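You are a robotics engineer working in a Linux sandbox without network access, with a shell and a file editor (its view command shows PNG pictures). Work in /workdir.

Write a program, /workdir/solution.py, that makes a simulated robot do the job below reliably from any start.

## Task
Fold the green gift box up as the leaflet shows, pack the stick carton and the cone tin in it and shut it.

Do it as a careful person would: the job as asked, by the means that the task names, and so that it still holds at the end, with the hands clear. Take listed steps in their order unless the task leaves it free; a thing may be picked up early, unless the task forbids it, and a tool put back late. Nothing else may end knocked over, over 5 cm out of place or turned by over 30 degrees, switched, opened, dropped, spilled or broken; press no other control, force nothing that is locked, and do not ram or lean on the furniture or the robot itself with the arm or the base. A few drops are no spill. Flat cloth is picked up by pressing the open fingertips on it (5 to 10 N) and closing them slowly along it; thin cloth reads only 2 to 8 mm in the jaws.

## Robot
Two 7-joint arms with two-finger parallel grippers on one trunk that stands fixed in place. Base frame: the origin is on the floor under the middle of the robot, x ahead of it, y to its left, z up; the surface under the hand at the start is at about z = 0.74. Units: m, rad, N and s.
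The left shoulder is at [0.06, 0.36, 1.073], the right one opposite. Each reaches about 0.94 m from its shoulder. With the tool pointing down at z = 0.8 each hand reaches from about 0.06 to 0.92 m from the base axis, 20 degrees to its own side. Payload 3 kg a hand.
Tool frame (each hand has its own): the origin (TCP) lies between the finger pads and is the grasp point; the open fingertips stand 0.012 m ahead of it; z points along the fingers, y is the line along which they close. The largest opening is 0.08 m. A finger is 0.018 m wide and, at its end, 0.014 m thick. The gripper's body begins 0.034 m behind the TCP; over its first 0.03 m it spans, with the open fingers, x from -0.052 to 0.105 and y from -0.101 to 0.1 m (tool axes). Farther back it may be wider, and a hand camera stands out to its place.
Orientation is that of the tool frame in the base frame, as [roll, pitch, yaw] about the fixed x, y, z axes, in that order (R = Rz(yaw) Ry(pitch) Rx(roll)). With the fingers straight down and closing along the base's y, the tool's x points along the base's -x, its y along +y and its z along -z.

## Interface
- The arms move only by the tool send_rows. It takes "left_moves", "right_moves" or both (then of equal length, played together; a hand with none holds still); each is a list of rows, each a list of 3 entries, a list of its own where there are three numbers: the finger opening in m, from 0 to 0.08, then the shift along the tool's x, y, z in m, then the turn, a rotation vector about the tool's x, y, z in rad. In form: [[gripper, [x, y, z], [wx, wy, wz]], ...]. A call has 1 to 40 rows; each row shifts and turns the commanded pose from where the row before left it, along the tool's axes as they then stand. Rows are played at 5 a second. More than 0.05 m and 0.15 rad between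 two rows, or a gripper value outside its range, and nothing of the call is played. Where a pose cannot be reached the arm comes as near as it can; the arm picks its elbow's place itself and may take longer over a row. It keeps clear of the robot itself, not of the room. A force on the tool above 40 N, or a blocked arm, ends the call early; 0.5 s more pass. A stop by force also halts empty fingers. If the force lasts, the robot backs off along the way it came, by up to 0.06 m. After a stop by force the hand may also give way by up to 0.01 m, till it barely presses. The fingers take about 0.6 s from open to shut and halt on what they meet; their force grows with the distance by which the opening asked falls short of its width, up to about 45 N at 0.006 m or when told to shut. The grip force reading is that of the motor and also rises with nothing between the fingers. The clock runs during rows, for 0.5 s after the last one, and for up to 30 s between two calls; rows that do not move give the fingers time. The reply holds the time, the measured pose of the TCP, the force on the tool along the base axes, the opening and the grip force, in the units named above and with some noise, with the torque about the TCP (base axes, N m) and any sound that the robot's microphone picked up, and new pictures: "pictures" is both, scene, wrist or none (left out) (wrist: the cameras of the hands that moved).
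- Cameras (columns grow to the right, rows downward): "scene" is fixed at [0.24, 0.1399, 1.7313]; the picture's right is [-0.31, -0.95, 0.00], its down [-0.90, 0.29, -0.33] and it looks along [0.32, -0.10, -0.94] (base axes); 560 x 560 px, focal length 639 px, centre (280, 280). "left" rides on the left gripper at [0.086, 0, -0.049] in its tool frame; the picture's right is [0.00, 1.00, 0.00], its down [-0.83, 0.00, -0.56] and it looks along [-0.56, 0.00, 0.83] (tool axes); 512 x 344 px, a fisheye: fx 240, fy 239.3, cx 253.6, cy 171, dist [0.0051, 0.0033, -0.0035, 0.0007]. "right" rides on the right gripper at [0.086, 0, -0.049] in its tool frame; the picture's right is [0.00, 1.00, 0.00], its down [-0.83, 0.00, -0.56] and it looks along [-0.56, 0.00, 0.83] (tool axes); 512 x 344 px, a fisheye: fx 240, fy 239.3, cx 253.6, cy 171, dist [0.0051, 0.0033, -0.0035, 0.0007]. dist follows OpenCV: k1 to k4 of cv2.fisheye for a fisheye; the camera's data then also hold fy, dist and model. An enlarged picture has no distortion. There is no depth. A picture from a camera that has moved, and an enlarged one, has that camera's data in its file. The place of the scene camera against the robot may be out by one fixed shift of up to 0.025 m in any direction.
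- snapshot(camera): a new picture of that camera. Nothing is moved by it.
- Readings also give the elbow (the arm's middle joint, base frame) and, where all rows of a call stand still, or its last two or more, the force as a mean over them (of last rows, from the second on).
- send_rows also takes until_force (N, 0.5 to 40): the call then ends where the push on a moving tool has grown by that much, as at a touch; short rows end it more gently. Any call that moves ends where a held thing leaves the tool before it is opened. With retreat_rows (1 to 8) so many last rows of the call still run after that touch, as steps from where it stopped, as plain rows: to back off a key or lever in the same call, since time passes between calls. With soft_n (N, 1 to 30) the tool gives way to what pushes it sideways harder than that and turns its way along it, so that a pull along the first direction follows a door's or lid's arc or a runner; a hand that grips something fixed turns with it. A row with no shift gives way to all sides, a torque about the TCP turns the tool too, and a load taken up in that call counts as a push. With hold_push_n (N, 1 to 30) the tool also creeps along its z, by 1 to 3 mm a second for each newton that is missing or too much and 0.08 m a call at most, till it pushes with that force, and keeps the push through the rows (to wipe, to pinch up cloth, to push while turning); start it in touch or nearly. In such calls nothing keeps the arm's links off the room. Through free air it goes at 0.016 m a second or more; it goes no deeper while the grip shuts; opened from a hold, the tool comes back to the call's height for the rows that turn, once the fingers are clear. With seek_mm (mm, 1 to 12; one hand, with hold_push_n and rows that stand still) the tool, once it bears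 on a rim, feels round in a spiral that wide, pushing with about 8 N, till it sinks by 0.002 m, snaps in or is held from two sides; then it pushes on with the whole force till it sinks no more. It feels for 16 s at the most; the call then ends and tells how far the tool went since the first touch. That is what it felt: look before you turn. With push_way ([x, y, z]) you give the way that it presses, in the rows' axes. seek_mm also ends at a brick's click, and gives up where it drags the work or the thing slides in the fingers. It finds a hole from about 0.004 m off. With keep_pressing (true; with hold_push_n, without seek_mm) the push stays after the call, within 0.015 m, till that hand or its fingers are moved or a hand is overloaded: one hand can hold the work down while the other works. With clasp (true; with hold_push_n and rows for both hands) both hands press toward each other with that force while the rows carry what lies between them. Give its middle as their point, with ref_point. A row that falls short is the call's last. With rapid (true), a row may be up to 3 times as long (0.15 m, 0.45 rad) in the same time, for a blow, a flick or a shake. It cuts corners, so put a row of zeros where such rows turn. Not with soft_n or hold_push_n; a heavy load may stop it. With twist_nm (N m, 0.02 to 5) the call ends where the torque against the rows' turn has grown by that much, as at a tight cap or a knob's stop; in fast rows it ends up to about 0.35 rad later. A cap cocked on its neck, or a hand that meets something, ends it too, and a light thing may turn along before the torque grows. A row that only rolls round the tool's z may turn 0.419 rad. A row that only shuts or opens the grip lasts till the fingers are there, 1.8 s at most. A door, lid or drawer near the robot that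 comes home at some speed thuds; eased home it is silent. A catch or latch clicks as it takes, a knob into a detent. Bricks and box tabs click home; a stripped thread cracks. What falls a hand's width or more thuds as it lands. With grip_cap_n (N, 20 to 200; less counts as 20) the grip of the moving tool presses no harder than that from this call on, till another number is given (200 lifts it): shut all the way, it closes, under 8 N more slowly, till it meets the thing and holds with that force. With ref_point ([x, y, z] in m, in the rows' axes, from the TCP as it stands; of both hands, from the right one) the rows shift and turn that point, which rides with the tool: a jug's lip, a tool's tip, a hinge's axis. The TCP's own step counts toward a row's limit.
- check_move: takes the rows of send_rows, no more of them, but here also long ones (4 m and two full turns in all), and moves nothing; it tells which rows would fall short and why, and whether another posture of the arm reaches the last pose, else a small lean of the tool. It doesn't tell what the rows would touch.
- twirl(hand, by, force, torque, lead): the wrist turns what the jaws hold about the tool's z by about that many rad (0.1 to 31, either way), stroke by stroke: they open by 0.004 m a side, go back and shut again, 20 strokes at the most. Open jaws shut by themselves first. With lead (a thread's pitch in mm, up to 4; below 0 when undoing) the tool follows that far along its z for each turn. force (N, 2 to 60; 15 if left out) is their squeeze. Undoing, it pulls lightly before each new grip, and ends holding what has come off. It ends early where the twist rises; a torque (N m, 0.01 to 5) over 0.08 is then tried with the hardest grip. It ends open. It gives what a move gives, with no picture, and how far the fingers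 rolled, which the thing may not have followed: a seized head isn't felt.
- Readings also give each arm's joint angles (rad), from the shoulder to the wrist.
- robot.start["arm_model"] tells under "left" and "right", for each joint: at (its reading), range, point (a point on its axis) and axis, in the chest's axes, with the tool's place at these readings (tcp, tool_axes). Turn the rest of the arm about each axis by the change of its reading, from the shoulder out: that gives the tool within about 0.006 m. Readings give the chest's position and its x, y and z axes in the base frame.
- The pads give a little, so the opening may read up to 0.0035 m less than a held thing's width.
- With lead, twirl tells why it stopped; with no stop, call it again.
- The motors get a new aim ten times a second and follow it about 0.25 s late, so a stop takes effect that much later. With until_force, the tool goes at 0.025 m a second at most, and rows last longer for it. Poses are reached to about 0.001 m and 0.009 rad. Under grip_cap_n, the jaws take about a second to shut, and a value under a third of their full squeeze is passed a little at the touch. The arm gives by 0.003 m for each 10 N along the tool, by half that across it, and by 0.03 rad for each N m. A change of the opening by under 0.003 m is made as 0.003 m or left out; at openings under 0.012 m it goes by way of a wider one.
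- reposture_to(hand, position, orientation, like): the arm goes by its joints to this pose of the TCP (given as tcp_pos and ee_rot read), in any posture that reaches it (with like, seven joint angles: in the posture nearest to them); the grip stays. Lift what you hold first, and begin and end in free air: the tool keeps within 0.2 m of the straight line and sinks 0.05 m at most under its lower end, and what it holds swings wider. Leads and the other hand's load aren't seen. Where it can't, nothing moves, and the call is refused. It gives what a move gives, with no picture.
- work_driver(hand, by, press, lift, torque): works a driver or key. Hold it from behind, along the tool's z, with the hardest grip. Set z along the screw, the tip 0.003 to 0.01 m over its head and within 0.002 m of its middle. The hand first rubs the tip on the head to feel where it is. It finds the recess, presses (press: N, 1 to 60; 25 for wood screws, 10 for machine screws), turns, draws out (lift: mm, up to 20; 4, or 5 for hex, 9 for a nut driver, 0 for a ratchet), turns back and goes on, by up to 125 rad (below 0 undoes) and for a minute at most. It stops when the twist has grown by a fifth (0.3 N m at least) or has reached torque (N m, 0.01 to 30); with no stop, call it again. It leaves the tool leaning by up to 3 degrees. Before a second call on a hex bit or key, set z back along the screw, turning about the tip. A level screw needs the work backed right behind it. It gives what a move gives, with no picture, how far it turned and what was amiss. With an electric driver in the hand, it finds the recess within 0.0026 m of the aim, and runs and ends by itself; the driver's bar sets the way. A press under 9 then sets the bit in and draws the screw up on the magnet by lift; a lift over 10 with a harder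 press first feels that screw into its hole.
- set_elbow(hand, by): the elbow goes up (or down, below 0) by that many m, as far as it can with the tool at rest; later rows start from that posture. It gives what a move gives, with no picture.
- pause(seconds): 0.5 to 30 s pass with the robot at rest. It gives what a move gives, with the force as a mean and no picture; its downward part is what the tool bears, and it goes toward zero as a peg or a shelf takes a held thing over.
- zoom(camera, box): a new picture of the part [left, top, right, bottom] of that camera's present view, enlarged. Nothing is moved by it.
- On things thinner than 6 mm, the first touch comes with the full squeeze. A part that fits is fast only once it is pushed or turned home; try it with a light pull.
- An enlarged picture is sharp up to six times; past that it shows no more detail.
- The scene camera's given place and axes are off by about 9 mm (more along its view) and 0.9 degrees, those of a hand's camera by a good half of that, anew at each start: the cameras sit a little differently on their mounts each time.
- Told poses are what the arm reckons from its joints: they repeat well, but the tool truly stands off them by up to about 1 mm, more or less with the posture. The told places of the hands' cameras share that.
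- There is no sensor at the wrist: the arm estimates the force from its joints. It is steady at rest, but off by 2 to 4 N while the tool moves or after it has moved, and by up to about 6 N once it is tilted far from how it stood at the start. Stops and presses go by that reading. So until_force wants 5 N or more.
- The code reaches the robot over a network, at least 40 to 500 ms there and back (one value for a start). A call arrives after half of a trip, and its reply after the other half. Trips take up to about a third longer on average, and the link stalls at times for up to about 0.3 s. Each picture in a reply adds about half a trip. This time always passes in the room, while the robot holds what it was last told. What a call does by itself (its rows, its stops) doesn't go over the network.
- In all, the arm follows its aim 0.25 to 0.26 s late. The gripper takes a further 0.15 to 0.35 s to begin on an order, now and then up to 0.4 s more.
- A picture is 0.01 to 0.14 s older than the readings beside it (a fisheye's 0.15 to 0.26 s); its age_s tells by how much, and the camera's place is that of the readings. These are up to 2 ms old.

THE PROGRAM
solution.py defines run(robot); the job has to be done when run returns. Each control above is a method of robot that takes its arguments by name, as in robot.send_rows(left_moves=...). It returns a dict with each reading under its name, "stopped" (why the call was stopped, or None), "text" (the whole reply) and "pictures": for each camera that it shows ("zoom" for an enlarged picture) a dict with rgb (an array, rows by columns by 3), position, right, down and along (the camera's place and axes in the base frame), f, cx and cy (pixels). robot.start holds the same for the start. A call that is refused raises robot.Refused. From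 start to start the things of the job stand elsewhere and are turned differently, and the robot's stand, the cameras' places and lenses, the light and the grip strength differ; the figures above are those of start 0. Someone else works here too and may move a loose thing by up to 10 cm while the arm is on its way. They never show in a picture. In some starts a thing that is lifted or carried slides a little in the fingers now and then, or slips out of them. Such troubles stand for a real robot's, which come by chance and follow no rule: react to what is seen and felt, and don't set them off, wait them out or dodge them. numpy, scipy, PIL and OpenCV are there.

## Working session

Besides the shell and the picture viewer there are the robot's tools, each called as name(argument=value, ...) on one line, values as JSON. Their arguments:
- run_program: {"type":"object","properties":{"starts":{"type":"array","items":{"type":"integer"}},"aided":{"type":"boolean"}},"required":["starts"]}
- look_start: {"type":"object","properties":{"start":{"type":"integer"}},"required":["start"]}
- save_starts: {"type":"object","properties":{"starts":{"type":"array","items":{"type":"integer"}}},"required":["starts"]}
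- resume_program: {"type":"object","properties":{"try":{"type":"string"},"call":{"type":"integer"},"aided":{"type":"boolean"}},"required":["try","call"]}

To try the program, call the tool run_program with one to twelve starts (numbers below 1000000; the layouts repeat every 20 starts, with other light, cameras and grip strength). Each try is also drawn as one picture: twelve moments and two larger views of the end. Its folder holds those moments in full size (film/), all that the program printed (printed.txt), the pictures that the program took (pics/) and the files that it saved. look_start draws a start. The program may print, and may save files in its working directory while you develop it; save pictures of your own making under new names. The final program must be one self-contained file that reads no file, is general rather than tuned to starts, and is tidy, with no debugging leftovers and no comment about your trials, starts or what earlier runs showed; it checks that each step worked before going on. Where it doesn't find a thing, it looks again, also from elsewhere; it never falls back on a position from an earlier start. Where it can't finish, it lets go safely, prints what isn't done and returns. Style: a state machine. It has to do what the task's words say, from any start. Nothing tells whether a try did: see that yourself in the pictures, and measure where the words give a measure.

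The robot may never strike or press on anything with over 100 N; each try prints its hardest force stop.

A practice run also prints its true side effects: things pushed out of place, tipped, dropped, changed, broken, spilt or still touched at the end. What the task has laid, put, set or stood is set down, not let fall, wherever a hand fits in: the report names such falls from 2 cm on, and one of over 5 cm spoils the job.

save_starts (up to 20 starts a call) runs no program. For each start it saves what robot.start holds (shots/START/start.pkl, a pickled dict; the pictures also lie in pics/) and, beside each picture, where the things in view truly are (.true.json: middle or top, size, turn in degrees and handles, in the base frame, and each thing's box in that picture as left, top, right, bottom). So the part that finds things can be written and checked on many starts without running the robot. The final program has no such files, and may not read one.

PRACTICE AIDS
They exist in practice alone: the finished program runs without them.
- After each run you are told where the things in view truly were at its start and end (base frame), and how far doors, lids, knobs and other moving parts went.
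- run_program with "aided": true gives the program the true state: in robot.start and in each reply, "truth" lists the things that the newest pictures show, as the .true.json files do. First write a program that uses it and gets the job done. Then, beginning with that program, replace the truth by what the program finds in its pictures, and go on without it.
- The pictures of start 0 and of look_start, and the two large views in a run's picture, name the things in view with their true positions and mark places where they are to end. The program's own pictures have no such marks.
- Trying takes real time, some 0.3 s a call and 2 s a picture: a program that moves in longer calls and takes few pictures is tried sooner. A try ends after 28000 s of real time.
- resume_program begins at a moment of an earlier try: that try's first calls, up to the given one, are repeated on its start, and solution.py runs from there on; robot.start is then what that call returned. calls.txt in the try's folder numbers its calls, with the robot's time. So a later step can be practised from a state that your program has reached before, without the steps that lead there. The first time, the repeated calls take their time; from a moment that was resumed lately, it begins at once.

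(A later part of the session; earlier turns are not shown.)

```bash
cd /workdir; for r in 049 055 057 063 068 070 072 078; do echo "== $r"; grep -v "^   J" runs/${r}_start3/log.txt | cut -c1-175 | head -48; done | head -230
```

```text
== 049
[gripped] t=9.3 l: e=[-0.3  0.6  0.1] a=0.3 F=[-1.2  1.1  1.1] w=35.1 r: e=[0. 0. 0.] a=0.0 F=[-0.5  2.  -0.6] w=80.0 ey=-0.32
[table] t=21.7 l: e=[ 0.  -0.1  1.6] a=0.2 F=[0.  1.7 2.7] w=0.0 r: e=[-0.1  0.1  1.9] a=0.0 F=[-1.  -1.1  5.4] w=0.0 ey=-0.27
{'left': np.float64(0.10003921923107395), 'right': np.float64(0.40000210742952014)}
[caged] t=23.8 l: e=[0.6 0.2 0.1] a=0.3 F=[1.5 2.5 0.2] w=0.0 r: e=[-0.1  0.2 -0.5] a=0.1 F=[ 0.2 -0.4 -0.1] w=0.0 ey=-0.26
[moved] t=25.9 l: e=[-0.6  0.5  0.4] a=0.2 F=[ 0.8  1.  -1.1] w=0.0 r: e=[-0.4 -0.5  0. ] a=0.2 F=[ 0.2  0.9 -0.9] w=0.0 ey=-0.28
[ 0.3848 -0.0125  0.74  ] -90.32498510736276
[pin] t=39.8 l: e=[0.4 0.7 0.4] a=0.1 F=[ 0.5  1.2 -0.7] w=26.1 r: e=[ 5.3  2.1 10.9] a=0.8 F=[ 4.4  0.8 21.8] w=69.4 ey=-0.24
edge z 0.0 e [ 0.0758 -3.514   0.3   ] [-11.6  -1.3   2.9]
[base 37] t=49.6 l: e=[-3.6  0.3  1.8] a=0.2 F=[-8.5  2.3  4.7] w=26.1 r: e=[ 6.   2.1 10.8] a=1.0 F=[ 6.5  1.1 20.6] w=69.4 ey=-0.24
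      bw=36 fw=10 low=3 row=3 | box [-0.  11.2] dyaw -0.2 z 0.775 tilt 36
[base 52] t=52.0 l: e=[-2.7  0.1  2.8] a=0.3 F=[-8.8  1.8  8.3] w=26.1 r: e=[ 6.3  2.  10.9] a=1.0 F=[ 7.2  0.9 20.6] w=69.4 ey=-0.24
      bw=51 fw=10 low=3 row=2 | box [ 0.3 21.8] dyaw 0.1 z 0.785 tilt 51
[let go] t=54.2 l: e=[-0.1  0.8  0.4] a=0.2 F=[ 1.7 -0.6 -1.1] w=26.1 r: e=[ 5.4  1.8 10.6] a=0.9 F=[ 5.7  1.5 20.5] w=69.4 ey=-0.24
      bw=16 low=3 row=3 | box [0.  2.2] dyaw -0.2 z 0.757 tilt 16
[unpinned] t=56.6 l: e=[0.9 0.2 0.3] a=0.1 F=[ 1.1 -0.5 -0.8] w=26.1 r: e=[-0.7 -0.3  0. ] a=0.2 F=[-0.8 -0.7  0.3] w=69.4 ey=-0.25
      bw=16 | box [0.1 1.2] dyaw -0.2 z 0.758 tilt 16
[pin] t=61.9 l: e=[0.6 0.2 0.4] a=0.1 F=[0.  0.2 0.5] w=26.1 r: e=[ 5.   2.1 10.8] a=0.7 F=[ 4.9  0.4 22.8] w=69.4 ey=-0.24
[pinned] t=61.9 l: e=[0.6 0.2 0.4] a=0.1 F=[0.  0.2 0.5] w=26.1 r: e=[ 5.   2.1 10.8] a=0.7 F=[ 4.9  0.4 22.8] w=69.4 ey=-0.24
      bw=14 | box [0. 0.] dyaw 0.0 z 0.741 tilt 0
edge z 0.0 e [-0.6045 -3.4053  0.3   ] [-12.9  -0.3   2.6]
[first] t=70.4 l: e=[-3.8  0.7  1.6] a=0.3 F=[-14.9   2.1   3.8] w=26.1 r: e=[ 5.3  2.1 10.8] a=0.8 F=[ 5.9  0.7 22.2] w=69.4 ey=-0.23
      bw=14 fw=38 | box [-0.   0.4] dyaw -0.2 z 0.741 tilt 0
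[pin] t=77.9 l: e=[1.1 0.7 0.8] a=0.4 F=[ 3.3  0.4 -3.5] w=26.1 r: e=[2.6 1.6 8.1] a=0.5 F=[ 0.7  1.2 16.5] w=69.4 ey=-0.24
[143] t=84.2 l: e=[-1.4  0.3  2.4] a=0.2 F=[-5.2  0.8  6.5] w=26.1 r: e=[3.2 1.6 7.9] a=0.7 F=[ 3.   2.1 15. ] w=69.4 ey=-0.24
      bw=12 fw=139 lfe=-9 rfe=-9 | box [-0.   0.4] dyaw -0.2 z 0.741 tilt 0
[151] t=86.4 l: e=[-1.7  0.   4.1] a=0.2 F=[-6.6  1.2  9.9] w=26.1 r: e=[3.4 1.5 7.9] a=0.7 F=[ 3.1  1.5 15.3] w=69.4 ey=-0.24
      bw=12 fw=145 lfe=-23 rfe=-23 | box [0.2 0.8] dyaw -0.2 z 0.741 tilt 0
[held] t=86.4 l: e=[-1.7  0.   4.1] a=0.2 F=[-6.6  1.2  9.9] w=26.1 r: e=[3.4 1.5 7.9] a=0.7 F=[ 3.1  1.5 15.3] w=69.4 ey=-0.24
      bw=12 fw=146 lfe=-27 rfe=-27 | box [0.4 0.8] dyaw -0.1 z 0.741 tilt 0
[A rest] t=118.0 l: e=[0.6 0.4 0.1] a=0.1 F=[ 1.5 -1.3 -1.4] w=26.1 r: e=[-1.6 -0.4  0.9] a=0.2 F=[-0.7  0.4 -1.4] w=69.4 ey=-0.27
      bw=15 fw=87 lfe=-13 rfe=-13 | box [0.4 2.2] dyaw 0.1 z 0.756 tilt 15
[pin] t=127.6 l: e=[ 4.  -0.6  9.8] a=0.2 F=[ 9.6 -3.6 32.6] w=72.2 r: e=[-1.5 -0.9  1.4] a=0.2 F=[-0.2  0.2  0.8] w=69.4 ey=-0.22
[B (110, 48, 40)] t=133.3 l: e=[ 3.2 -0.4  9.6] a=0.4 F=[ 7.8 -3.2 33.8] w=72.2 r: e=[ 1.7 -0.6  7.9] a=0.4 F=[ 0.9 -4.  18.8] w=69.4 ey=-0.24
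      bw=27 fw=87 lfe=-13 llw=-6 lid=139 rlw=-6 | box [-0.4 -4.2] dyaw -0.5 z 0.741 tilt 0
NOTE stopped in row 6 (right hand): the force on the tool passed its limit at 42 N (the readings are from after the stop); the commanded pose is now the measured one
[ABORT] t=135.9 l: e=[0. 0. 0.] a=0.0 F=[1.7 1.6 2.9] w=72.2 r: e=[0. 0. 0.] a=0.0 F=[ 0.  -1.6  7.6] w=69.4 ey=-0.24
[abort] t=135.9 l: e=[0. 0. 0.] a=0.0 F=[1.7 1.6 2.9] w=72.2 r: e=[0. 0. 0.] a=0.0 F=[ 0.  -1.6  7.6] w=69.4 ey=-0.24
      bw=47 fw=66 lfe=-10 llw=-14 lid=141 rlw=-14 | box [-0.4 -4.2] dyaw -0.5 z 0.741 tilt 0
== 055
repost  [ 0.6 -0.1 -0.1  2.8 -0.   0.5 -1.1] [0.1  0.35 1.4 ]
[pin] t=130.8 l: e=[ 2.3 -1.2  7.9] a=0.3 F=[ 2.7  3.2 20. ] w=72.5 r: e=[0.3 0.6 0. ] a=0.3 F=[-0.5  0.5  1.4] w=69.4 ey=-0.24
[pinned] t=130.8 l: e=[ 2.3 -1.2  7.9] a=0.3 F=[ 2.7  3.2 20. ] w=72.5 r: e=[0.3 0.6 0. ] a=0.3 F=[-0.5  0.5  1.4] w=69.4 ey=-0.24
      bw=16 fw=87 lfe=-13 | box [0. 0.] dyaw 0.0 z 0.742 tilt 0
[64] t=135.6 l: e=[ 1.9 -1.3  7.9] a=0.2 F=[ 2.4  2.8 20.3] w=72.5 r: e=[ 0.5 -0.2  0.5] a=0.2 F=[ 0.  -1.  -1.1] w=69.4 ey=-0.27
      bw=62 fw=87 lfe=-13 lid=10 tf=2 | box [ 0.  -1.9] dyaw -0.3 z 0.742 tilt 0
[108] t=141.2 l: e=[ 1.8 -1.4  7.9] a=0.2 F=[ 2.3  3.7 20. ] w=72.2 r: e=[ 1.7  0.2 -0.8] a=0.1 F=[ 0.7 -1.4 -0.4] w=69.4 ey=-0.26
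      bw=104 fw=87 lfe=-13 | box [ 0.2 -2.4] dyaw -0.2 z 0.742 tilt 0
[B (145, 48, 36)] t=144.2 l: e=[ 1.6 -1.9  8. ] a=0.7 F=[ 0.1  0.4 22.2] w=72.2 r: e=[ 2.8 -0.5  1.8] a=0.4 F=[ 3.7 -2.   4.7] w=69.0 ey=-0.25
      bw=137 fw=87 lbe=-2 lfe=-13 rbe=-2 | box [ 0.6 -5. ] dyaw -0.9 z 0.741 tilt 0
[B (157, 48, 36)] t=146.5 l: e=[ 1.6 -1.9  8. ] a=0.7 F=[ 0.7  0.7 21.7] w=72.2 r: e=[ 5.2 -0.2  7.4] a=0.6 F=[ 2.1 -6.7 20. ] w=69.0 ey=-0.25
      bw=143 fw=87 lbe=-13 lfe=-13 rbe=-13 | box [ 0.6 -5. ] dyaw -0.9 z 0.741 tilt 0
[unpinned] t=178.2 l: e=[ 0.2 -0.9  0.3] a=0.3 F=[-1.6  0.  -1. ] w=72.2 r: e=[ 0.5  0.3 -0.1] a=0.3 F=[-1.2 -0.5 -1.3] w=69.4 ey=-0.25
      bw=86 fw=87 lbe=-9 lfe=-12 rbe=-9 | box [ 0.3 -4. ] dyaw -0.5 z 0.741 tilt 0
[ 0.3796 -0.0133  0.74  ] -91.35457948610849
[hold] t=187.8 l: e=[-0.3  0.2  4.1] a=0.2 F=[ 0.6 -0.6 13.1] w=2.7 r: e=[1.3 0.3 0.3] a=0.1 F=[0.5 1.3 0.3] w=79.6 ey=-0.35
== 057
repost  [ 0.3 -0.1  0.   2.6  0.   0.7 -0.7] [ 0.11 -0.34  1.4 ]
repost  [ 0.1 -0.2 -0.   2.6 -0.   0.7 -1. ] [0.09 0.36 1.4 ]
[hold] t=250.2 l: e=[ 0.4 -0.1 -0.1] a=0.2 F=[ 0.1 -0.8 -1.4] w=79.6 r: e=[0.4 0.1 3.2] a=0.3 F=[2.1 1.  5.3] w=2.7 ey=-0.23
[ear 1 40] t=256.6 l: e=[0.5 0.2 0.5] a=0.2 F=[ 1.5  0.8 -2.3] w=80.0 r: e=[-0.1  0.1  3. ] a=0.5 F=[-1.   1.4 10.2] w=2.7 ey=-0.23
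      bw=90 fw=89 lbe=27 lfe=-12 rbe=71 rfe=76 | box [-1.4 -0.8] dyaw 0.5 z 0.742 tilt 1
[ear 1 134] t=260.4 l: e=[ 0.1 -0.2  0.6] a=0.6 F=[ 0.2  2.8 -1.4] w=79.6 r: e=[ 0.5 -0.3  2.9] a=0.2 F=[-0.9 -0.8 10.6] w=2.7 ey=-0.23
      bw=77 fw=88 lbe=131 lfe=-12 rbe=71 rfe=76 | box [0.4 1.8] dyaw -0.5 z 0.742 tilt 0
[ear -1 40] t=271.9 l: e=[ 0.2 -0.1 -0.5] a=0.4 F=[-3.2 -1.2 -0.4] w=0.0 r: e=[ 1.4 -0.6  2.7] a=0.7 F=[2.6 2.  6.5] w=2.7 ey=-0.23
      bw=77 fw=88 lbe=74 lfe=24 rbe=71 rfe=76 | box [1.6 3.6] dyaw -1.8 z 0.741 tilt 0
[ear -1 134] t=275.3 l: e=[ 0.4 -0.   0.2] a=0.3 F=[0.1 3.5 0.3] w=0.0 r: e=[ 0.7 -1.2  2.6] a=0.2 F=[2.1 0.3 5.7] w=2.7 ey=-0.23
      bw=77 fw=88 lbe=74 lfe=132 rbe=71 rfe=76 | box [0.2 0.6] dyaw 0.2 z 0.741 tilt 0
[ears] t=281.1 l: e=[-0.2  0.2 -0. ] a=0.2 F=[ 1.1 -2.2 -0.3] w=0.0 r: e=[ 0.2 -0.2  2.4] a=0.3 F=[-1.8  2.2  9.6] w=2.7 ey=-0.23
      bw=77 fw=88 lbe=74 lfe=75 rbe=71 rfe=76 | box [-0.2  0.2] dyaw 0.0 z 0.742 tilt 0
repost  [ 0.1 -0.2 -0.   2.6  0.   0.7 -1. ] [0.09 0.36 1.4 ]
== 063
[palm] t=345.7 l: e=[ 0.7 -0.8  4.6] a=0.6 F=[-4.4 -0.1 11. ] w=30.0 r: e=[ 0.9 -0.2  2.6] a=0.5 F=[1.7 0.2 5.3] w=2.7 ey=-0.26
      bw=89.1 fw=87.9 lfe=90.0 liw=97.8 low=90.4 lwt=81.5 rbe=71.1 rfe=75.6 | box [-0.2  0.4] dyaw -0.2 z 0.741 tilt 0
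[palm2] t=347.7 l: e=[ 0.9 -1.4  7.9] a=0.7 F=[-4.6  0.9 19.6] w=30.0 r: e=[ 0.8 -0.2  2.6] a=0.6 F=[1.6 0.1 5.5] w=2.7 ey=-0.26
      bw=89.1 fw=87.9 lfe=90.0 liw=91.6 low=90.4 lwt=88.8 rbe=71.1 rfe=75.6 | box [-0.4  0.4] dyaw -0.3 z 0.741 tilt 0
[open] t=350.0 l: e=[-0.1  0.1  0.2] a=0.4 F=[ 1.2 -1.  -1.6] w=49.9 r: e=[ 1.2 -0.2  2.6] a=0.4 F=[ 0.3 -1.1  5.7] w=2.7 ey=-0.26
      bw=89.1 fw=87.9 lfe=89.5 liw=91.0 low=89.5 lwt=88.3 rbe=71.1 rfe=75.6 | box [-0.5  0.3] dyaw -0.4 z 0.742 tilt 0
repost  [ 0.3 -0.1  0.   2.6  0.   0.7 -0.7] [ 0.11 -0.34  1.39]
[tuck held] t=365.9 l: e=[ 0.5 -0.4  4.3] a=0.4 F=[1.8 0.6 5.7] w=2.7 r: e=[-0.3  0.3  0.4] a=0.0 F=[-0.7  1.1 -0.6] w=80.0 ey=-0.34
[held] t=365.9 l: e=[ 0.5 -0.4  4.3] a=0.4 F=[1.8 0.6 5.7] w=2.7 r: e=[-0.3  0.3  0.4] a=0.0 F=[-0.7  1.1 -0.6] w=80.0 ey=-0.34
      bw=89.2 fw=87.9 lfe=89.5 liw=91.0 low=89.5 lwt=88.3 | box [1.  0.3] dyaw 0.1 z 0.742 tilt 0
[edge] t=371.3 l: e=[ 0.2 -0.2  0.5] a=0.8 F=[-0.4  0.1 -1.8] w=2.7 r: e=[ 0.7 -0.3  0.3] a=0.2 F=[ 0.1 -0.4 -0.4] w=64.0 ey=-0.29
      bw=89.2 liw=91.0 lwt=88.3 rbe=71.1 rfe=75.6 | box [-2.7  1.7] dyaw 0.2 z 0.747 tilt 2
[down] t=373.9 l: e=[1.4 1.4 5.1] a=0.3 F=[1.2 9.1 7.5] w=2.7 r: e=[ 0.5 -0.7  0. ] a=0.2 F=[-1.8 -2.7 -1.4] w=63.6 ey=-0.29
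      bw=89.4 liw=91.0 lwt=88.3 rbe=71.1 rfe=75.6 riw=3.0 row=4.5 rwt=3.4 | box [-2.2  1.7] dyaw -0.3 z 0.742 tilt 0
[side 38] t=378.0 l: e=[ 1.4 -0.7  4.1] a=0.5 F=[-0.1  2.6  5.9] w=2.7 r: e=[ 0.1 -0.1 -0.3] a=0.4 F=[-0.7  0.5 -1.4] w=64.0 ey=-0.39
      bw=86.8 lbe=89.5 lwt=88.3 lid=5.0 rbe=72.5 rfe=75.7 riw=13.3 row=19.8 rwt=23.5 | box [0.9 1.2] dyaw -0.1 z 0.742 tilt 0
[side 89] t=380.8 l: e=[ 1.2 -0.8  4.2] a=0.5 F=[1.6 1.4 5.6] w=2.7 r: e=[0.6 0.2 0.7] a=0.5 F=[ 0.5  0.7 -0.4] w=64.0 ey=-0.34
      bw=88.3 fw=87.7 lwt=88.3 lid=2.8 rbe=71.4 rfe=75.9 row=3.4 rwt=14.9 | box [1.2 1.3] dyaw -0.1 z 0.741 tilt 0
[over (80, 64, 0)] t=384.5 l: e=[ 1.1 -1.   4.2] a=0.4 F=[1.5 0.3 4.4] w=2.7 r: e=[ 1.2  0.1 -0.5] a=0.4 F=[0.6 0.6 0.4] w=64.0 ey=-0.28
      bw=88.7 fw=87.7 lwt=88.3 lid=2.2 rbe=71.4 rfe=75.9 row=3.4 rwt=14.9 | box [1.5 1.4] dyaw -0.3 z 0.742 tilt 0
[over (80, 58, 0)] t=386.1 l: e=[ 1.2 -1.   4.2] a=0.4 F=[1.8 0.4 4.2] w=2.7 r: e=[ 1.3 -0.3 -0.6] a=0.4 F=[0.6 0.4 0.7] w=64.0 ey=-0.28
      bw=88.8 fw=87.7 lwt=88.3 lid=2.1 rbe=71.4 rfe=75.9 row=3.4 rwt=14.9 | box [1.5 1.4] dyaw -0.3 z 0.741 tilt 0
[over (58, 40, 0)] t=388.6 l: e=[ 1.2 -1.   4.2] a=0.4 F=[1.7 0.6 4.5] w=2.7 r: e=[ 0.8  0.2 -0.4] a=0.4 F=[-0.3  1.2  1. ] w=64.0 ey=-0.26
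      bw=88.8 fw=87.8 lwt=88.3 lid=2.0 rbe=71.4 rfe=75.9 row=3.4 rwt=14.9 | box [1.5 1.4] dyaw -0.3 z 0.741 tilt 0
[over (58, 24, 0)] t=390.4 l: e=[ 1.1 -1.   4.2] a=0.4 F=[1.4 0.2 4.9] w=2.7 r: e=[ 0.6 -0.2  0.1] a=0.4 F=[ 0.2  1.9 -0.8] w=64.0 ey=-0.26
      bw=88.9 fw=87.8 lwt=88.3 lid=2.0 rbe=71.4 rfe=75.9 row=3.4 rwt=14.9 | box [1.5 1.4] dyaw -0.3 z 0.741 tilt 0
[20] t=392.6 l: e=[ 1.1 -1.   4.2] a=0.4 F=[1.6 0.4 4.1] w=2.7 r: e=[ 1.3 -0.1 -0.4] a=0.5 F=[-0.8  1.   0.2] w=19.9 ey=-0.26
      bw=88.9 fw=87.8 lwt=88.3 lid=1.9 rbe=71.4 rfe=85.7 row=3.4 rwt=14.9 | box [1.5 1.4] dyaw -0.3 z 0.741 tilt 0
[shut] t=394.7 l: e=[ 1.2 -0.8  4.2] a=0.6 F=[1.4 1.2 5.1] w=2.7 r: e=[ 0.8 -0.9 -0.4] a=0.2 F=[-0.7 -2.3  0.5] w=2.7 ey=-0.26
      bw=89.2 fw=88.2 lwt=88.2 lid=2.0 rbe=71.4 rfe=91.3 row=3.4 rwt=14.9 | box [0.7 2.3] dyaw -0.6 z 0.741 tilt 0
[loose] t=396.7 l: e=[ 1.2 -0.8  4.2] a=0.6 F=[1.1 1.4 5.7] w=2.7 r: e=[ 0.8  0.1 -0.4] a=0.4 F=[0.1 0.3 0.1] w=12.9 ey=-0.26
      bw=89.3 fw=88.3 lwt=88.2 lid=2.0 rbe=71.4 rfe=86.0 row=3.4 rwt=14.9 | box [0.7 2.3] dyaw -0.6 z 0.742 tilt 0
[palm] t=399.2 l: e=[ 1.2 -0.8  4.2] a=0.6 F=[1.  0.9 5.1] w=2.7 r: e=[ 1.2  0.3 -0.3] a=0.4 F=[ 0.5  0.9 -0.2] w=12.9 ey=-0.25
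      bw=89.3 fw=88.3 lwt=88.2 lid=1.9 rbe=71.4 rfe=86.4 row=3.4 rwt=14.9 | box [0.7 2.3] dyaw -0.6 z 0.742 tilt 0
[palm2] t=401.2 l: e=[ 1.2 -0.9  4.2] a=0.6 F=[1.1 0.9 5.3] w=2.7 r: e=[ 1.2  0.4 -0.1] a=0.4 F=[0.  0.2 0.1] w=12.9 ey=-0.25
      bw=89.3 fw=88.3 lwt=88.2 lid=1.8 rbe=71.4 rfe=86.5 row=3.4 rwt=14.9 | box [0.7 2.3] dyaw -0.6 z 0.741 tilt 0
[open] t=403.5 l: e=[ 1.2 -0.9  4.2] a=0.5 F=[-1.1  1.5  7. ] w=2.7 r: e=[ 1.  -0.4 -0.9] a=0.5 F=[-0.4  0.2 -1.1] w=49.5 ey=-0.28
      bw=89.5 fw=88.3 lwt=88.2 lid=1.6 rbe=71.4 rfe=75.9 row=3.4 rwt=14.9 | box [1.  2.4] dyaw -0.8 z 0.742 tilt 0
[done] t=406.9 l: e=[-0.4 -0.2  0.8] a=0.2 F=[0.6 0.4 0.5] w=79.6 r: e=[ 1.1 -0.2 -0.9] a=0.4 F=[-0.5  1.   0.6] w=49.5 ey=-0.28
      bw=89.7 fw=88.3 lwt=88.2 rbe=71.4 rfe=75.9 row=3.5 rwt=14.9 | box [1.2 1.3] dyaw -0.1 z 0.741 tilt 0
== 068
[edge] t=369.9 l: e=[ 0.1 -0.7  0.5] a=0.4 F=[ 1.9 -0.7 -1.4] w=2.7 r: e=[ 0.8 -0.4 -0.6] a=0.2 F=[ 0.6  0.6 -0.2] w=0.0 ey=-0.30
      bw=89.2 low=89.5 lwt=88.3 rbe=71.1 rfe=75.6 row=2.3 | box [-2.3  0.1] dyaw -0.0 z 0.757 tilt 8
[down] t=373.8 l: e=[0.8 0.2 4.3] a=0.5 F=[0.8 1.9 6.3] w=2.7 r: e=[ 0.3 -0.2 -0.2] a=0.5 F=[ 1.4  0.2 -0.2] w=0.0 ey=-0.31
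      bw=88.7 low=89.5 lwt=88.3 rbe=71.4 rfe=75.6 riw=11.8 row=12.7 rwt=12.9 | box [ 0.3 -0.1] dyaw 0.0 z 0.742 tilt 0
[side 50] t=376.4 l: e=[ 0.2 -0.6  4. ] a=0.4 F=[-1.2  1.   6.3] w=2.7 r: e=[ 0.3 -0.3 -0.3] a=0.5 F=[ 0.   0.9 -0.6] w=0.0 ey=-0.31
      bw=86.8 fw=86.8 lwt=87.9 lid=3.2 rbe=82.9 rfe=82.9 riw=5.8 row=45.2 rwt=8.9 | box [ 1.  -3.7] dyaw -0.1 z 0.742 tilt 0
[side 89] t=381.6 l: e=[ 0.2 -0.6  4. ] a=0.4 F=[-1.3  0.4  4.8] w=2.7 r: e=[ 0.5  0.1 -0.4] a=0.6 F=[-0.1  0.3 -0.3] w=0.0 ey=-0.26
      bw=88.8 fw=87.6 lwt=87.9 lid=1.7 rbe=89.1 rfe=89.1 riw=3.9 row=85.9 rwt=6.5 | box [ 1.2 -3.3] dyaw 0.1 z 0.743 tilt 1
[opened] t=384.7 l: e=[ 0.1 -0.7  4.1] a=0.4 F=[-0.4  1.6  5.1] w=2.7 r: e=[ 0.5 -0.3  0. ] a=0.1 F=[0.7 1.3 0.7] w=63.6 ey=-0.27
      bw=88.8 fw=87.7 lwt=87.9 rbe=89.3 rfe=89.2 riw=3.5 row=87.3 rwt=6.4 | box [ 1.2 -3.3] dyaw 0.1 z 0.742 tilt 0
[over (88, 90, 10)] t=386.7 l: e=[ 0.1 -0.6  4.1] a=0.3 F=[1.2 1.3 5.7] w=2.7 r: e=[ 0.7 -0.7 -0.7] a=0.3 F=[ 0.8 -2.5  0.4] w=63.2 ey=-0.25
      bw=88.8 fw=87.7 lwt=87.9 rbe=90.0 rfe=90.0 riw=12.4 row=90.4 rwt=28.6 | box [ 1.2 -3.3] dyaw 0.1 z 0.741 tilt 0
[over (71, 64.5, 0)] t=389.0 l: e=[ 0.1 -0.6  4.1] a=0.4 F=[1.5 1.1 5.8] w=2.7 r: e=[ 0.9 -0.1  0.5] a=0.5 F=[ 0.4 -0.6  3.3] w=63.2 ey=-0.22
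      bw=88.8 fw=87.7 lwt=87.9 rbe=90.0 rfe=90.0 riw=9.6 row=90.4 rwt=81.8 | box [ 1.  -3.3] dyaw 0.1 z 0.741 tilt 0
[over (68, 55, 0)] t=390.6 l: e=[ 0.1 -0.6  4.1] a=0.4 F=[1.5 1.4 5.7] w=2.7 r: e=[1.2 0.1 0.8] a=0.5 F=[-1.9 -0.7  2.8] w=63.6 ey=-0.22
      bw=88.8 fw=87.7 lwt=87.9 rbe=90.0 rfe=90.0 riw=11.4 row=90.4 rwt=99.1 | box [ 1.  -3.3] dyaw 0.1 z 0.741 tilt 0
[over (58, 24, 0)] t=393.2 l: e=[ 0.1 -0.6  4. ] a=0.4 F=[1.1 1.3 5.5] w=2.7 r: e=[ 0.8 -0.2  0. ] a=0.6 F=[0.1 2.3 0.7] w=64.0 ey=-0.20
      bw=88.8 fw=87.8 lwt=87.9 rbe=89.7 rfe=89.8 riw=44.3 row=90.2 rwt=99.1 | box [ 1.2 -3.3] dyaw 0.1 z 0.741 tilt 0
[20] t=395.5 l: e=[ 0.1 -1.2  3.9] a=0.5 F=[ 3.1 -1.8  6.2] w=2.7 r: e=[1.3 0.  0.4] a=0.3 F=[0.  1.8 0.5] w=22.2 ey=-0.20
      bw=88.9 fw=87.8 lwt=87.9 rbe=89.4 rfe=89.4 riw=66.2 row=89.1 rwt=95.4 | box [ 2.5 -2.7] dyaw 0.4 z 0.742 tilt 0
[shut] t=397.5 l: e=[ 0.2 -0.4  3.8] a=0.5 F=[1.9 1.9 6. ] w=2.7 r: e=[ 1.4 -2.4  1.9] a=0.4 F=[-3.9 -4.1  5.2] w=9.0 ey=-0.20
      bw=88.9 fw=87.3 lwt=87.9 rbe=89.8 rfe=89.9 riw=108.8 row=90.3 rwt=71.3 | box [ 1.  -1.4] dyaw -0.2 z 0.741 tilt 0
[loose] t=399.6 l: e=[ 0.2 -0.4  3.8] a=0.4 F=[1.5 1.  5.8] w=2.7 r: e=[ 1.1 -0.4 -0.1] a=0.2 F=[ 0.2  0.9 -0.5] w=13.3 ey=-0.20
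      bw=88.9 fw=87.4 lwt=87.9 rbe=89.5 rfe=89.5 riw=100.4 row=89.6 rwt=78.8 | box [ 1.  -1.3] dyaw 0.1 z 0.742 tilt 0
NOTE heard: click, click
[palm] t=402.0 l: e=[ 0.  -0.4  3.8] a=0.4 F=[1.6 1.5 5.8] w=2.7 r: e=[1.  0.5 4.7] a=0.6 F=[-4.5 -1.4 10.8] w=13.3 ey=-0.20
      bw=89.0 fw=89.0 lwt=87.9 rbe=90.0 rfe=90.0 riw=97.8 row=90.4 rwt=81.5 | box [ 1.  -1.3] dyaw 0.1 z 0.741 tilt 0
[palm2] t=404.1 l: e=[-0.2 -0.4  3.8] a=0.4 F=[1.2 1.6 5.8] w=2.7 r: e=[1.2 0.7 7.7] a=0.7 F=[-6.6 -1.4 20.5] w=13.7 ey=-0.20
      bw=89.2 fw=89.1 lwt=87.9 rbe=89.8 rfe=89.8 riw=90.5 row=90.3 rwt=89.2 | box [ 1.  -1.3] dyaw 0.1 z 0.741 tilt 0
[open] t=406.3 l: e=[ 0.2 -0.4  3.8] a=0.3 F=[-0.4  2.4  6.2] w=2.7 r: e=[ 1.3 -0.5 -0.9] a=0.2 F=[-0.5  1.6  0.4] w=49.5 ey=-0.23
      bw=89.3 fw=89.2 lwt=87.8 rbe=89.5 rfe=89.5 riw=90.1 row=89.5 rwt=89.3 | box [ 1.  -1.3] dyaw 0.1 z 0.742 tilt 0
[done] t=409.6 l: e=[-0.3 -0.3  0.6] a=0.3 F=[ 0.6 -0.9 -1.3] w=80.0 r: e=[ 1.4 -0.4 -1.3] a=0.1 F=[-0.6  1.3  0.1] w=49.5 ey=-0.23
      bw=89.3 fw=89.2 lwt=87.8 rbe=89.5 rfe=89.5 riw=90.1 row=89.5 rwt=89.3 | box [ 1.  -1.3] dyaw 0.1 z 0.741 tilt 0
== 070
repost  [ 0.1 -0.2 -0.   2.6 -0.   0.7 -1. ] [0.09 0.36 1.4 ]
repost  [ 0.3 -0.1  0.   2.6 -0.   0.7 -0.7] [ 0.11 -0.34  1.4 ]
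[gripped] t=426.6 l: e=[ 0.1 -0.1 -0.1] a=0.1 F=[ 2.4 -0.9 -0.2] w=80.0 r: e=[-0.4  0.7 -0.1] a=0.3 F=[-1.7  0.9  0.1] w=48.8 ey=-0.29
[lifted] t=428.9 l: e=[ 0.1 -0.2 -0.1] a=0.1 F=[ 1.1  0.7 -0.9] w=80.0 r: e=[-0.7  0.4 -0.1] a=0.3 F=[-0.3  1.1 -0.6] w=48.8 ey=-0.32
[tin down] t=433.6 l: e=[ 0.3  0.  -0.1] a=0.1 F=[-0.7  1.  -1. ] w=80.0 r: e=[0.5 0.9 1.2] a=0.3 F=[ 0.2 -0.1 -0.4] w=48.8 ey=-0.20
      cone tin [ 39. -19.  17.] 191 7
      cone tin [ 40. -19.  12.] 191 0
repost  [ 0.3 -0.1  0.   2.6  0.   0.7 -0.7] [ 0.11 -0.34  1.4 ]
[gripped] t=451.1 l: e=[ 0.6 -0.9 -0.3] a=0.1 F=[-1.1  0.1 -0.8] w=34.7 r: e=[ 0.1  0.4 -0.1] a=0.1 F=[-1.5  0.6 -0.2] w=80.0 ey=-0.34
[lifted] t=453.4 l: e=[ 0.5 -0.  -0.6] a=0.2 F=[ 0.9  1.1 -2.4] w=34.7 r: e=[ 0.1  0.4 -0.2] a=0.1 F=[0.4 0.5 0.9] w=80.0 ey=-0.34
[carton down] t=459.8 l: e=[-1.1 -0.8 -0.1] a=0.3 F=[ 0.2 -0.5  0.8] w=34.7 r: e=[ 0.2  0.3 -0.2] a=0.1 F=[ 0.3  0.8 -0.4] w=80.0 ey=-0.34
      stick carton [-7. 17. 49.] 195 44
[packed] t=463.0 l: e=[ 0.  -0.3 -0.3] a=0.3 F=[ 1.8  0.1 -0.5] w=44.1 r: e=[ 0.4  0.4 -0.3] a=0.1 F=[-0.3 -0.1 -0.7] w=80.0 ey=-0.34
      bw=89.3 fw=89.2 liw=91.5 low=89.5 lwt=87.8 riw=90.1 row=89.5 rwt=89.3 | box [-0.   0.4] dyaw 0.2 z 0.741 tilt 0
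      stick carton [-14.  23.  12.] 191 0
      cone tin [ 40. -18.  12.] 191 0
repost  [ 0.1 -0.2 -0.   2.6  0.   0.7 -1. ] [0.09 0.36 1.4 ]
[packed] t=467.4 l: e=[0. 0. 0.] a=0.0 F=[-1.9 -0.2  0.4] w=80.0 r: e=[ 0.4  0.4 -0.2] a=0.1 F=[-0.6  0.4 -0.5] w=80.0 ey=-0.34
      fw=89.2 liw=91.5 low=89.5 lwt=87.8 rbe=89.5 riw=90.1 row=89.5 rwt=89.3 | box [-0.1  0.4] dyaw 0.2 z 0.741 tilt 0
== 072
[tuck held] t=478.4 l: e=[1.  0.4 2.9] a=0.3 F=[1.9 0.  5.3] w=2.7 r: e=[-0.2 -0.1  0.1] a=0.0 F=[ 0.1  1.  -0.1] w=80.0 ey=-0.34
[wing 40] t=483.8 l: e=[-0.1 -0.5  3. ] a=0.6 F=[1.2 0.8 7.5] w=2.7 r: e=[ 0.4 -0.3 -0. ] a=0.3 F=[2.3 2.7 1.7] w=0.0 ey=-0.31
      bw=89.9 lbe=89.5 liw=91.5 lwt=87.8 rbe=89.5 riw=90.1 rlw=33.0 row=89.5 rwt=89.2 | box [-0.9 -2.1] dyaw -1.6 z 0.741 tilt 0
[wing 130] t=486.4 l: e=[ 0.4 -0.2  2.9] a=0.3 F=[-0.2  1.9  6.7] w=2.7 r: e=[-0.2 -0.3  0.2] a=0.3 F=[ 0.2 -0.4  0.8] w=0.0 ey=-0.26
      bw=90.0 fw=89.3 lwt=87.8 rbe=89.5 rfe=89.5 riw=90.1 rlw=130.4 row=89.5 rwt=89.2 | box [-0.3 -1.4] dyaw -0.7 z 0.741 tilt 0
[wing top] t=490.6 l: e=[0.7 0.1 2.7] a=0.2 F=[1.9 0.9 6.2] w=2.7 r: e=[-0.9 -0.2 -0.2] a=0.3 F=[0.  1.8 0.6] w=0.0 ey=-0.10
      bw=90.0 fw=89.4 lwt=87.8 rbe=89.5 rfe=89.5 riw=90.1 rlw=163.6 row=89.5 rwt=89.2 | box [-0.  -0.3] dyaw 0.1 z 0.742 tilt 0
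[wing rest] t=500.4 l: e=[0.5 0.  2.7] a=0.2 F=[-0.4  2.8  4.4] w=2.7 r: e=[-0.7  0.2 -0.3] a=0.1 F=[ 0.1  1.7 -0.1] w=0.0 ey=-0.22
      bw=90.0 liw=91.5 low=89.5 lwt=87.8 rbe=89.5 riw=90.1 rlw=96.5 row=89.5 rwt=89.2 | box [-0.  -0.1] dyaw 0.0 z 0.742 tilt 0
repost  [ 0.1 -0.2  0.   2.6  0.   0.7 -1. ] [0.09 0.36 1.4 ]
repost  [ 0.4 -0.1 -0.1  2.6 -0.   0.7 -0.7] [ 0.11 -0.35  1.4 ]
[wing done] t=515.0 l: e=[-0.1  0.1  0. ] a=0.1 F=[ 1.2  0.9 -0.8] w=80.0 r: e=[0. 0. 0.] a=0.0 F=[-0.5  1.8  1.1] w=80.0 ey=-0.35
      bw=90.0 liw=91.5 low=89.5 lwt=87.8 rbe=89.5 riw=90.1 rlw=96.4 row=89.5 rwt=89.2 | box [-0.3 -0.1] dyaw -0.0 z 0.741 tilt 0
[tuck held] t=525.8 l: e=[-0.2  0.2  0. ] a=0.1 F=[ 1.3  1.2 -1.8] w=80.0 r: e=[ 0.7 -0.2  3.2] a=0.6 F=[ 0.5 -0.8  7.8] w=2.7 ey=-0.27
[wing 40] t=531.3 l: e=[ 0.   0.4 -0.5] a=0.3 F=[ 1.7  0.1 -0.8] w=0.0 r: e=[0.  0.6 3.3] a=0.6 F=[-1.9  0.1  6.8] w=2.7 ey=-0.27
      bw=90.0 liw=91.5 llw=35.2 low=89.5 lwt=87.8 rbe=89.5 riw=90.1 rlw=96.4 row=89.5 rwt=89.2 | box [ 0.1 -2.4] dyaw 1.3 z 0.742 tilt 0
[wing 130] t=534.0 l: e=[-0.8  0.5 -0.7] a=0.2 F=[ 0.   0.2 -0.6] w=0.0 r: e=[0.6 0.5 3.1] a=0.6 F=[-1.2  0.4  7.1] w=2.7 ey=-0.27
      bw=90.0 fw=89.4 lfe=89.5 liw=91.5 llw=129.6 low=89.5 lwt=87.8 rbe=89.5 rlw=96.4 rwt=89.2 | box [-0.5 -0.7] dyaw 0.6 z 0.742 tilt 0
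[wing top] t=536.4 l: e=[-0.8 -0.5 -0.8] a=0.2 F=[-0.3 -2.7  1.4] w=0.0 r: e=[0.9 0.5 3.1] a=0.8 F=[0.4 0.7 6.8] w=2.7 ey=-0.27
      bw=90.0 fw=89.4 lfe=89.5 liw=91.5 llw=162.6 low=89.5 lwt=87.8 rbe=89.5 rlw=96.4 rwt=89.2 | box [-1.5  0.6] dyaw -0.3 z 0.742 tilt 0
[wing rest] t=546.9 l: e=[-0.6 -0.6 -0.6] a=0.2 F=[ 0.5 -0.1 -1.9] w=0.0 r: e=[0.7 0.6 3.1] a=0.7 F=[-0.5 -0.5  5.3] w=2.7 ey=-0.27
      bw=90.0 liw=91.5 llw=96.0 low=89.5 lwt=87.8 rbe=89.5 riw=90.1 rlw=96.4 row=89.5 rwt=89.2 | box [-1.3  0.6] dyaw -0.3 z 0.742 tilt 0
repost  [ 0.3 -0.1  0.   2.6  0.   0.7 -0.7] [ 0.11 -0.34  1.4 ]
repost  [ 0.1 -0.2 -0.   2.6  0.   0.7 -1. ] [0.09 0.36 1.4 ]
[wing done] t=558.8 l: e=[0. 0. 0.] a=0.0 F=[0.  0.4 0.6] w=80.0 r: e=[0.  0.1 0. ] a=0.0 F=[-0.6  0.3  0. ] w=80.0 ey=-0.34
      fw=89.5 liw=91.5 llw=96.0 low=89.5 lwt=87.8 rbe=89.5 riw=90.1 rlw=96.4 row=89.5 rwt=89.2 | box [-0.9  0.6] dyaw -0.2 z 0.741 tilt 0
== 078
[wall] t=568.8 l: e=[0.3 0.8 2.4] a=0.1 F=[-0.4  0.1  6. ] w=9.4 r: e=[ 0.   0.6 -0.1] a=0.0 F=[-0.9  1.  -1. ] w=80.0 ey=-0.34
[pinch] t=579.6 l: e=[0.3 0.6 2.4] a=0.2 F=[ 0.4 -0.5  4.7] w=9.4 r: e=[ 1.  -0.5  2.5] a=0.2 F=[0.9 1.2 6.4] w=2.7 ey=-0.30
      bw=90.0 fw=89.5 liw=92.5 llw=95.9 low=89.8 lwt=88.0 rbe=89.5 riw=90.1 rlw=96.4 rwt=89.2 | box [-0.7 -0. ] dyaw -0.1 z 0.741 tilt 0
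[45] t=582.5 l: e=[0.5 0.6 2.4] a=0.2 F=[ 1.4 -2.   4.1] w=9.4 r: e=[ 0.7 -0.3  2.5] a=0.4 F=[-0.9  1.3  5.5] w=2.7 ey=-0.30
      bw=89.0 fw=89.5 liw=92.5 llw=95.9 low=89.6 lwt=88.0 rbe=89.5 riw=90.1 rlw=96.4 rwt=89.2 tf=43.7 | box [-0.5  0.7] dyaw -0.2 z 0.741 tilt 0
[top] t=585.1 l: e=[0.5 0.7 2.4] a=0.1 F=[ 1.7 -2.5  4.5] w=9.4 r: e=[ 1.2 -0.1  2.1] a=0.4 F=[0.4 3.2 3.4] w=2.7 ey=-0.28
      bw=88.9 fw=89.5 lbe=89.5 liw=92.5 llw=95.9 low=89.6 lwt=88.0 riw=90.1 rlw=96.4 rwt=89.2 tf=77.4 | box [-0.7  1. ] dyaw -0.1 z 0.741 tilt 0
[back] t=591.2 l: e=[0.5 0.8 2.4] a=0.3 F=[ 1.5 -1.5  4.1] w=9.4 r: e=[ 1.7 -0.3  0.3] a=0.4 F=[2.1 3.8 0.2] w=2.7 ey=-0.29
      bw=89.3 fw=89.5 liw=92.5 llw=95.9 low=89.6 lwt=88.0 rbe=89.5 riw=90.1 rlw=96.4 rwt=89.2 tf=46.1 | box [-0.7  0.7] dyaw -0.2 z 0.742 tilt 0
[let go] t=593.9 l: e=[0.2 0.9 2.3] a=0.2 F=[ 0.7 -0.1  4. ] w=9.4 r: e=[ 0.7  0.4 -0.2] a=0.4 F=[1.1 3.5 0.1] w=39.8 ey=-0.32
      bw=89.3 fw=89.5 liw=92.5 llw=95.9 low=89.6 lwt=88.0 riw=90.1 rlw=96.4 row=89.5 rwt=89.2 tf=43.3 | box [-1.   0.2] dyaw 0.2 z 0.741 tilt 0
repost  [ 0.1 -0.2 -0.   2.6 -0.   0.7 -1. ] [0.09 0.36 1.4 ]
[creased] t=603.3 l: e=[0. 0. 0.] a=0.0 F=[-0.9 -1.9  0. ] w=79.6 r: e=[0.8 0.2 0.3] a=0.4 F=[0.8 1.9 1.1] w=39.8 ey=-0.32
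      bw=89.3 liw=92.5 llw=95.9 low=89.5 lwt=86.8 rbe=89.5 riw=90.1 rlw=96.4 row=89.5 rwt=89.2 tf=43.2 | box [-1.   0.3] dyaw 0.2 z 0.741 tilt 0
repost  [ 0.2 -0.1  0.1  2.6  0.   0.7 -0.7] [ 0.11 -0.34  1.4 ]
[above] t=613.3 l: e=[ 0.  -0.5  0.1] a=0.1 F=[ 1.8 -1.3 -2.9] w=79.6 r: e=[-0.3  0.1  0.3] a=0.2 F=[-1.7  1.1 -0.3] w=61.6 ey=-0.24
      bw=89.4 fw=89.5 llw=95.9 low=89.5 lwt=86.8 rbe=89.5 riw=90.1 rlw=96.4 row=89.5 rwt=89.2 tf=43.4 | box [-1.   0.2] dyaw 0.2 z 0.741 tilt 0
[8,92] t=617.0 l: e=[-0.1 -0.4  0.2] a=0.1 F=[ 2.6 -0.9 -2.5] w=79.6 r: e=[-0.3  0.3  2.7] a=0.4 F=[-0.8  1.8  5.5] w=58.9 ey=-0.24
      bw=90.1 fw=89.5 llw=95.9 low=89.5 lwt=86.8 lid=8.6 rbe=89.5 riw=90.1 rlw=96.4 row=89.5 rwt=89.2 tf=85.5 | box [-1.   0.2] dyaw 0.2 z 0.741 tilt 0
[30,116] t=620.0 l: e=[-0.1 -0.5  0.2] a=0.1 F=[ 1.7 -0.6 -2.5] w=79.6 r: e=[-0.3  0.9  2.8] a=0.4 F=[-2.8 -0.1  5.9] w=59.3 ey=-0.23
      bw=91.3 fw=89.5 llw=95.9 low=89.6 lwt=86.8 lid=26.9 rbe=89.5 riw=90.1 rlw=96.3 row=89.5 rwt=89.2 tf=114.8 | box [-1.   0.2] dyaw 0.2 z 0.741 tilt 0
[pinch] t=622.1 l: e=[-0.1 -0.5  0.2] a=0.1 F=[ 1.2 -0.3 -2.8] w=79.6 r: e=[ 0.6 -0.   1.4] a=0.4 F=[ 0.5 -0.2  3.1] w=37.4 ey=-0.24
      bw=91.3 fw=89.5 llw=95.9 low=89.6 lwt=86.8 lid=22.4 rbe=89.5 riw=90.1 rlw=96.0 row=89.5 rwt=89.2 tf=124.2 | box [-0.4 -7. ] dyaw -0.1 z 0.741 tilt 0
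gap 36.564014846169925
[50] t=624.9 l: e=[-0.1 -0.4  0.2] a=0.1 F=[ 0.5 -0.3 -2.8] w=79.6 r: e=[-0.   0.9  2.7] a=0.2 F=[-2.6  1.4  5.1] w=37.1 ey=-0.22
      bw=91.3 fw=89.5 liw=92.5 llw=95.9 lwt=86.8 lid=42.0 rfe=89.5 riw=90.1 rlw=96.0 row=89.5 rwt=89.2 tf=126.7 | box [-1. -8.] dyaw -0.0 z 0.741 tilt 0
[58] t=627.0 l: e=[-0.1 -0.4  0.2] a=0.1 F=[ 0.5 -0.4 -2.6] w=79.6 r: e=[-0.2  0.5  2.5] a=0.3 F=[-1.5  2.3  4.9] w=37.1 ey=-0.20
      bw=91.3 fw=89.5 liw=92.5 llw=95.9 lwt=86.8 lid=51.1 rfe=89.5 riw=90.1 rlw=96.0 row=89.5 rwt=89.2 tf=126.7 | box [-0.5 -6.9] dyaw -0.2 z 0.741 tilt 0
[66] t=628.9 l: e=[-0.1 -0.5  0.2] a=0.1 F=[ 0.3  2.5 -3.6] w=79.6 r: e=[0.1 0.2 2.1] a=0.4 F=[-1.8  1.1  3.7] w=37.1 ey=-0.17
      bw=91.3 fw=89.5 lfe=89.5 liw=92.5 llw=95.9 lwt=86.8 lid=60.6 rfe=89.5 riw=90.1 rlw=96.0 rwt=89.2 tf=125.9 | box [-0.3 -4.9] dyaw -0.3 z 0.741 tilt 0
r 76.81464704078253
[71] t=631.5 l: e=[ 0.  -0.5  0.2] a=0.1 F=[ 0.1  0.6 -0.2] w=79.6 r: e=[0.6 0.2 1.2] a=0.4 F=[ 0.8 -0.4  2.5] w=60.5 ey=-0.23
      bw=91.3 fw=89.0 llw=95.8 low=89.6 lwt=86.8 lid=66.8 rbe=89.5 riw=90.1 rlw=96.0 row=89.5 rwt=89.2 tf=103.7 | box [ 0.2 -8.4] dyaw -0.3 z 0.741 tilt 0
[92] t=634.8 l: e=[ 0.  -0.5  0.2] a=0.1 F=[-0.1  0.5  0. ] w=79.6 r: e=[-0.3  0.6  1.1] a=0.4 F=[0.7 1.5 3.4] w=60.5 ey=-0.22
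      bw=91.2 fw=89.1 liw=92.5 llw=95.8 lwt=86.8 lid=90.1 rfe=89.5 riw=90.1 rlw=96.0 row=89.5 rwt=89.2 tf=89.5 | box [ 0.2 -8.3] dyaw -0.4 z 0.741 tilt 0
[up] t=641.1 l: e=[ 0.1 -0.4  0. ] a=0.1 F=[-0.4  0.5  0.6] w=79.6 r: e=[-0.1 -0.2  0.7] a=0.4 F=[ 0.   1.5 -0.5] w=60.5 ey=-0.26
```

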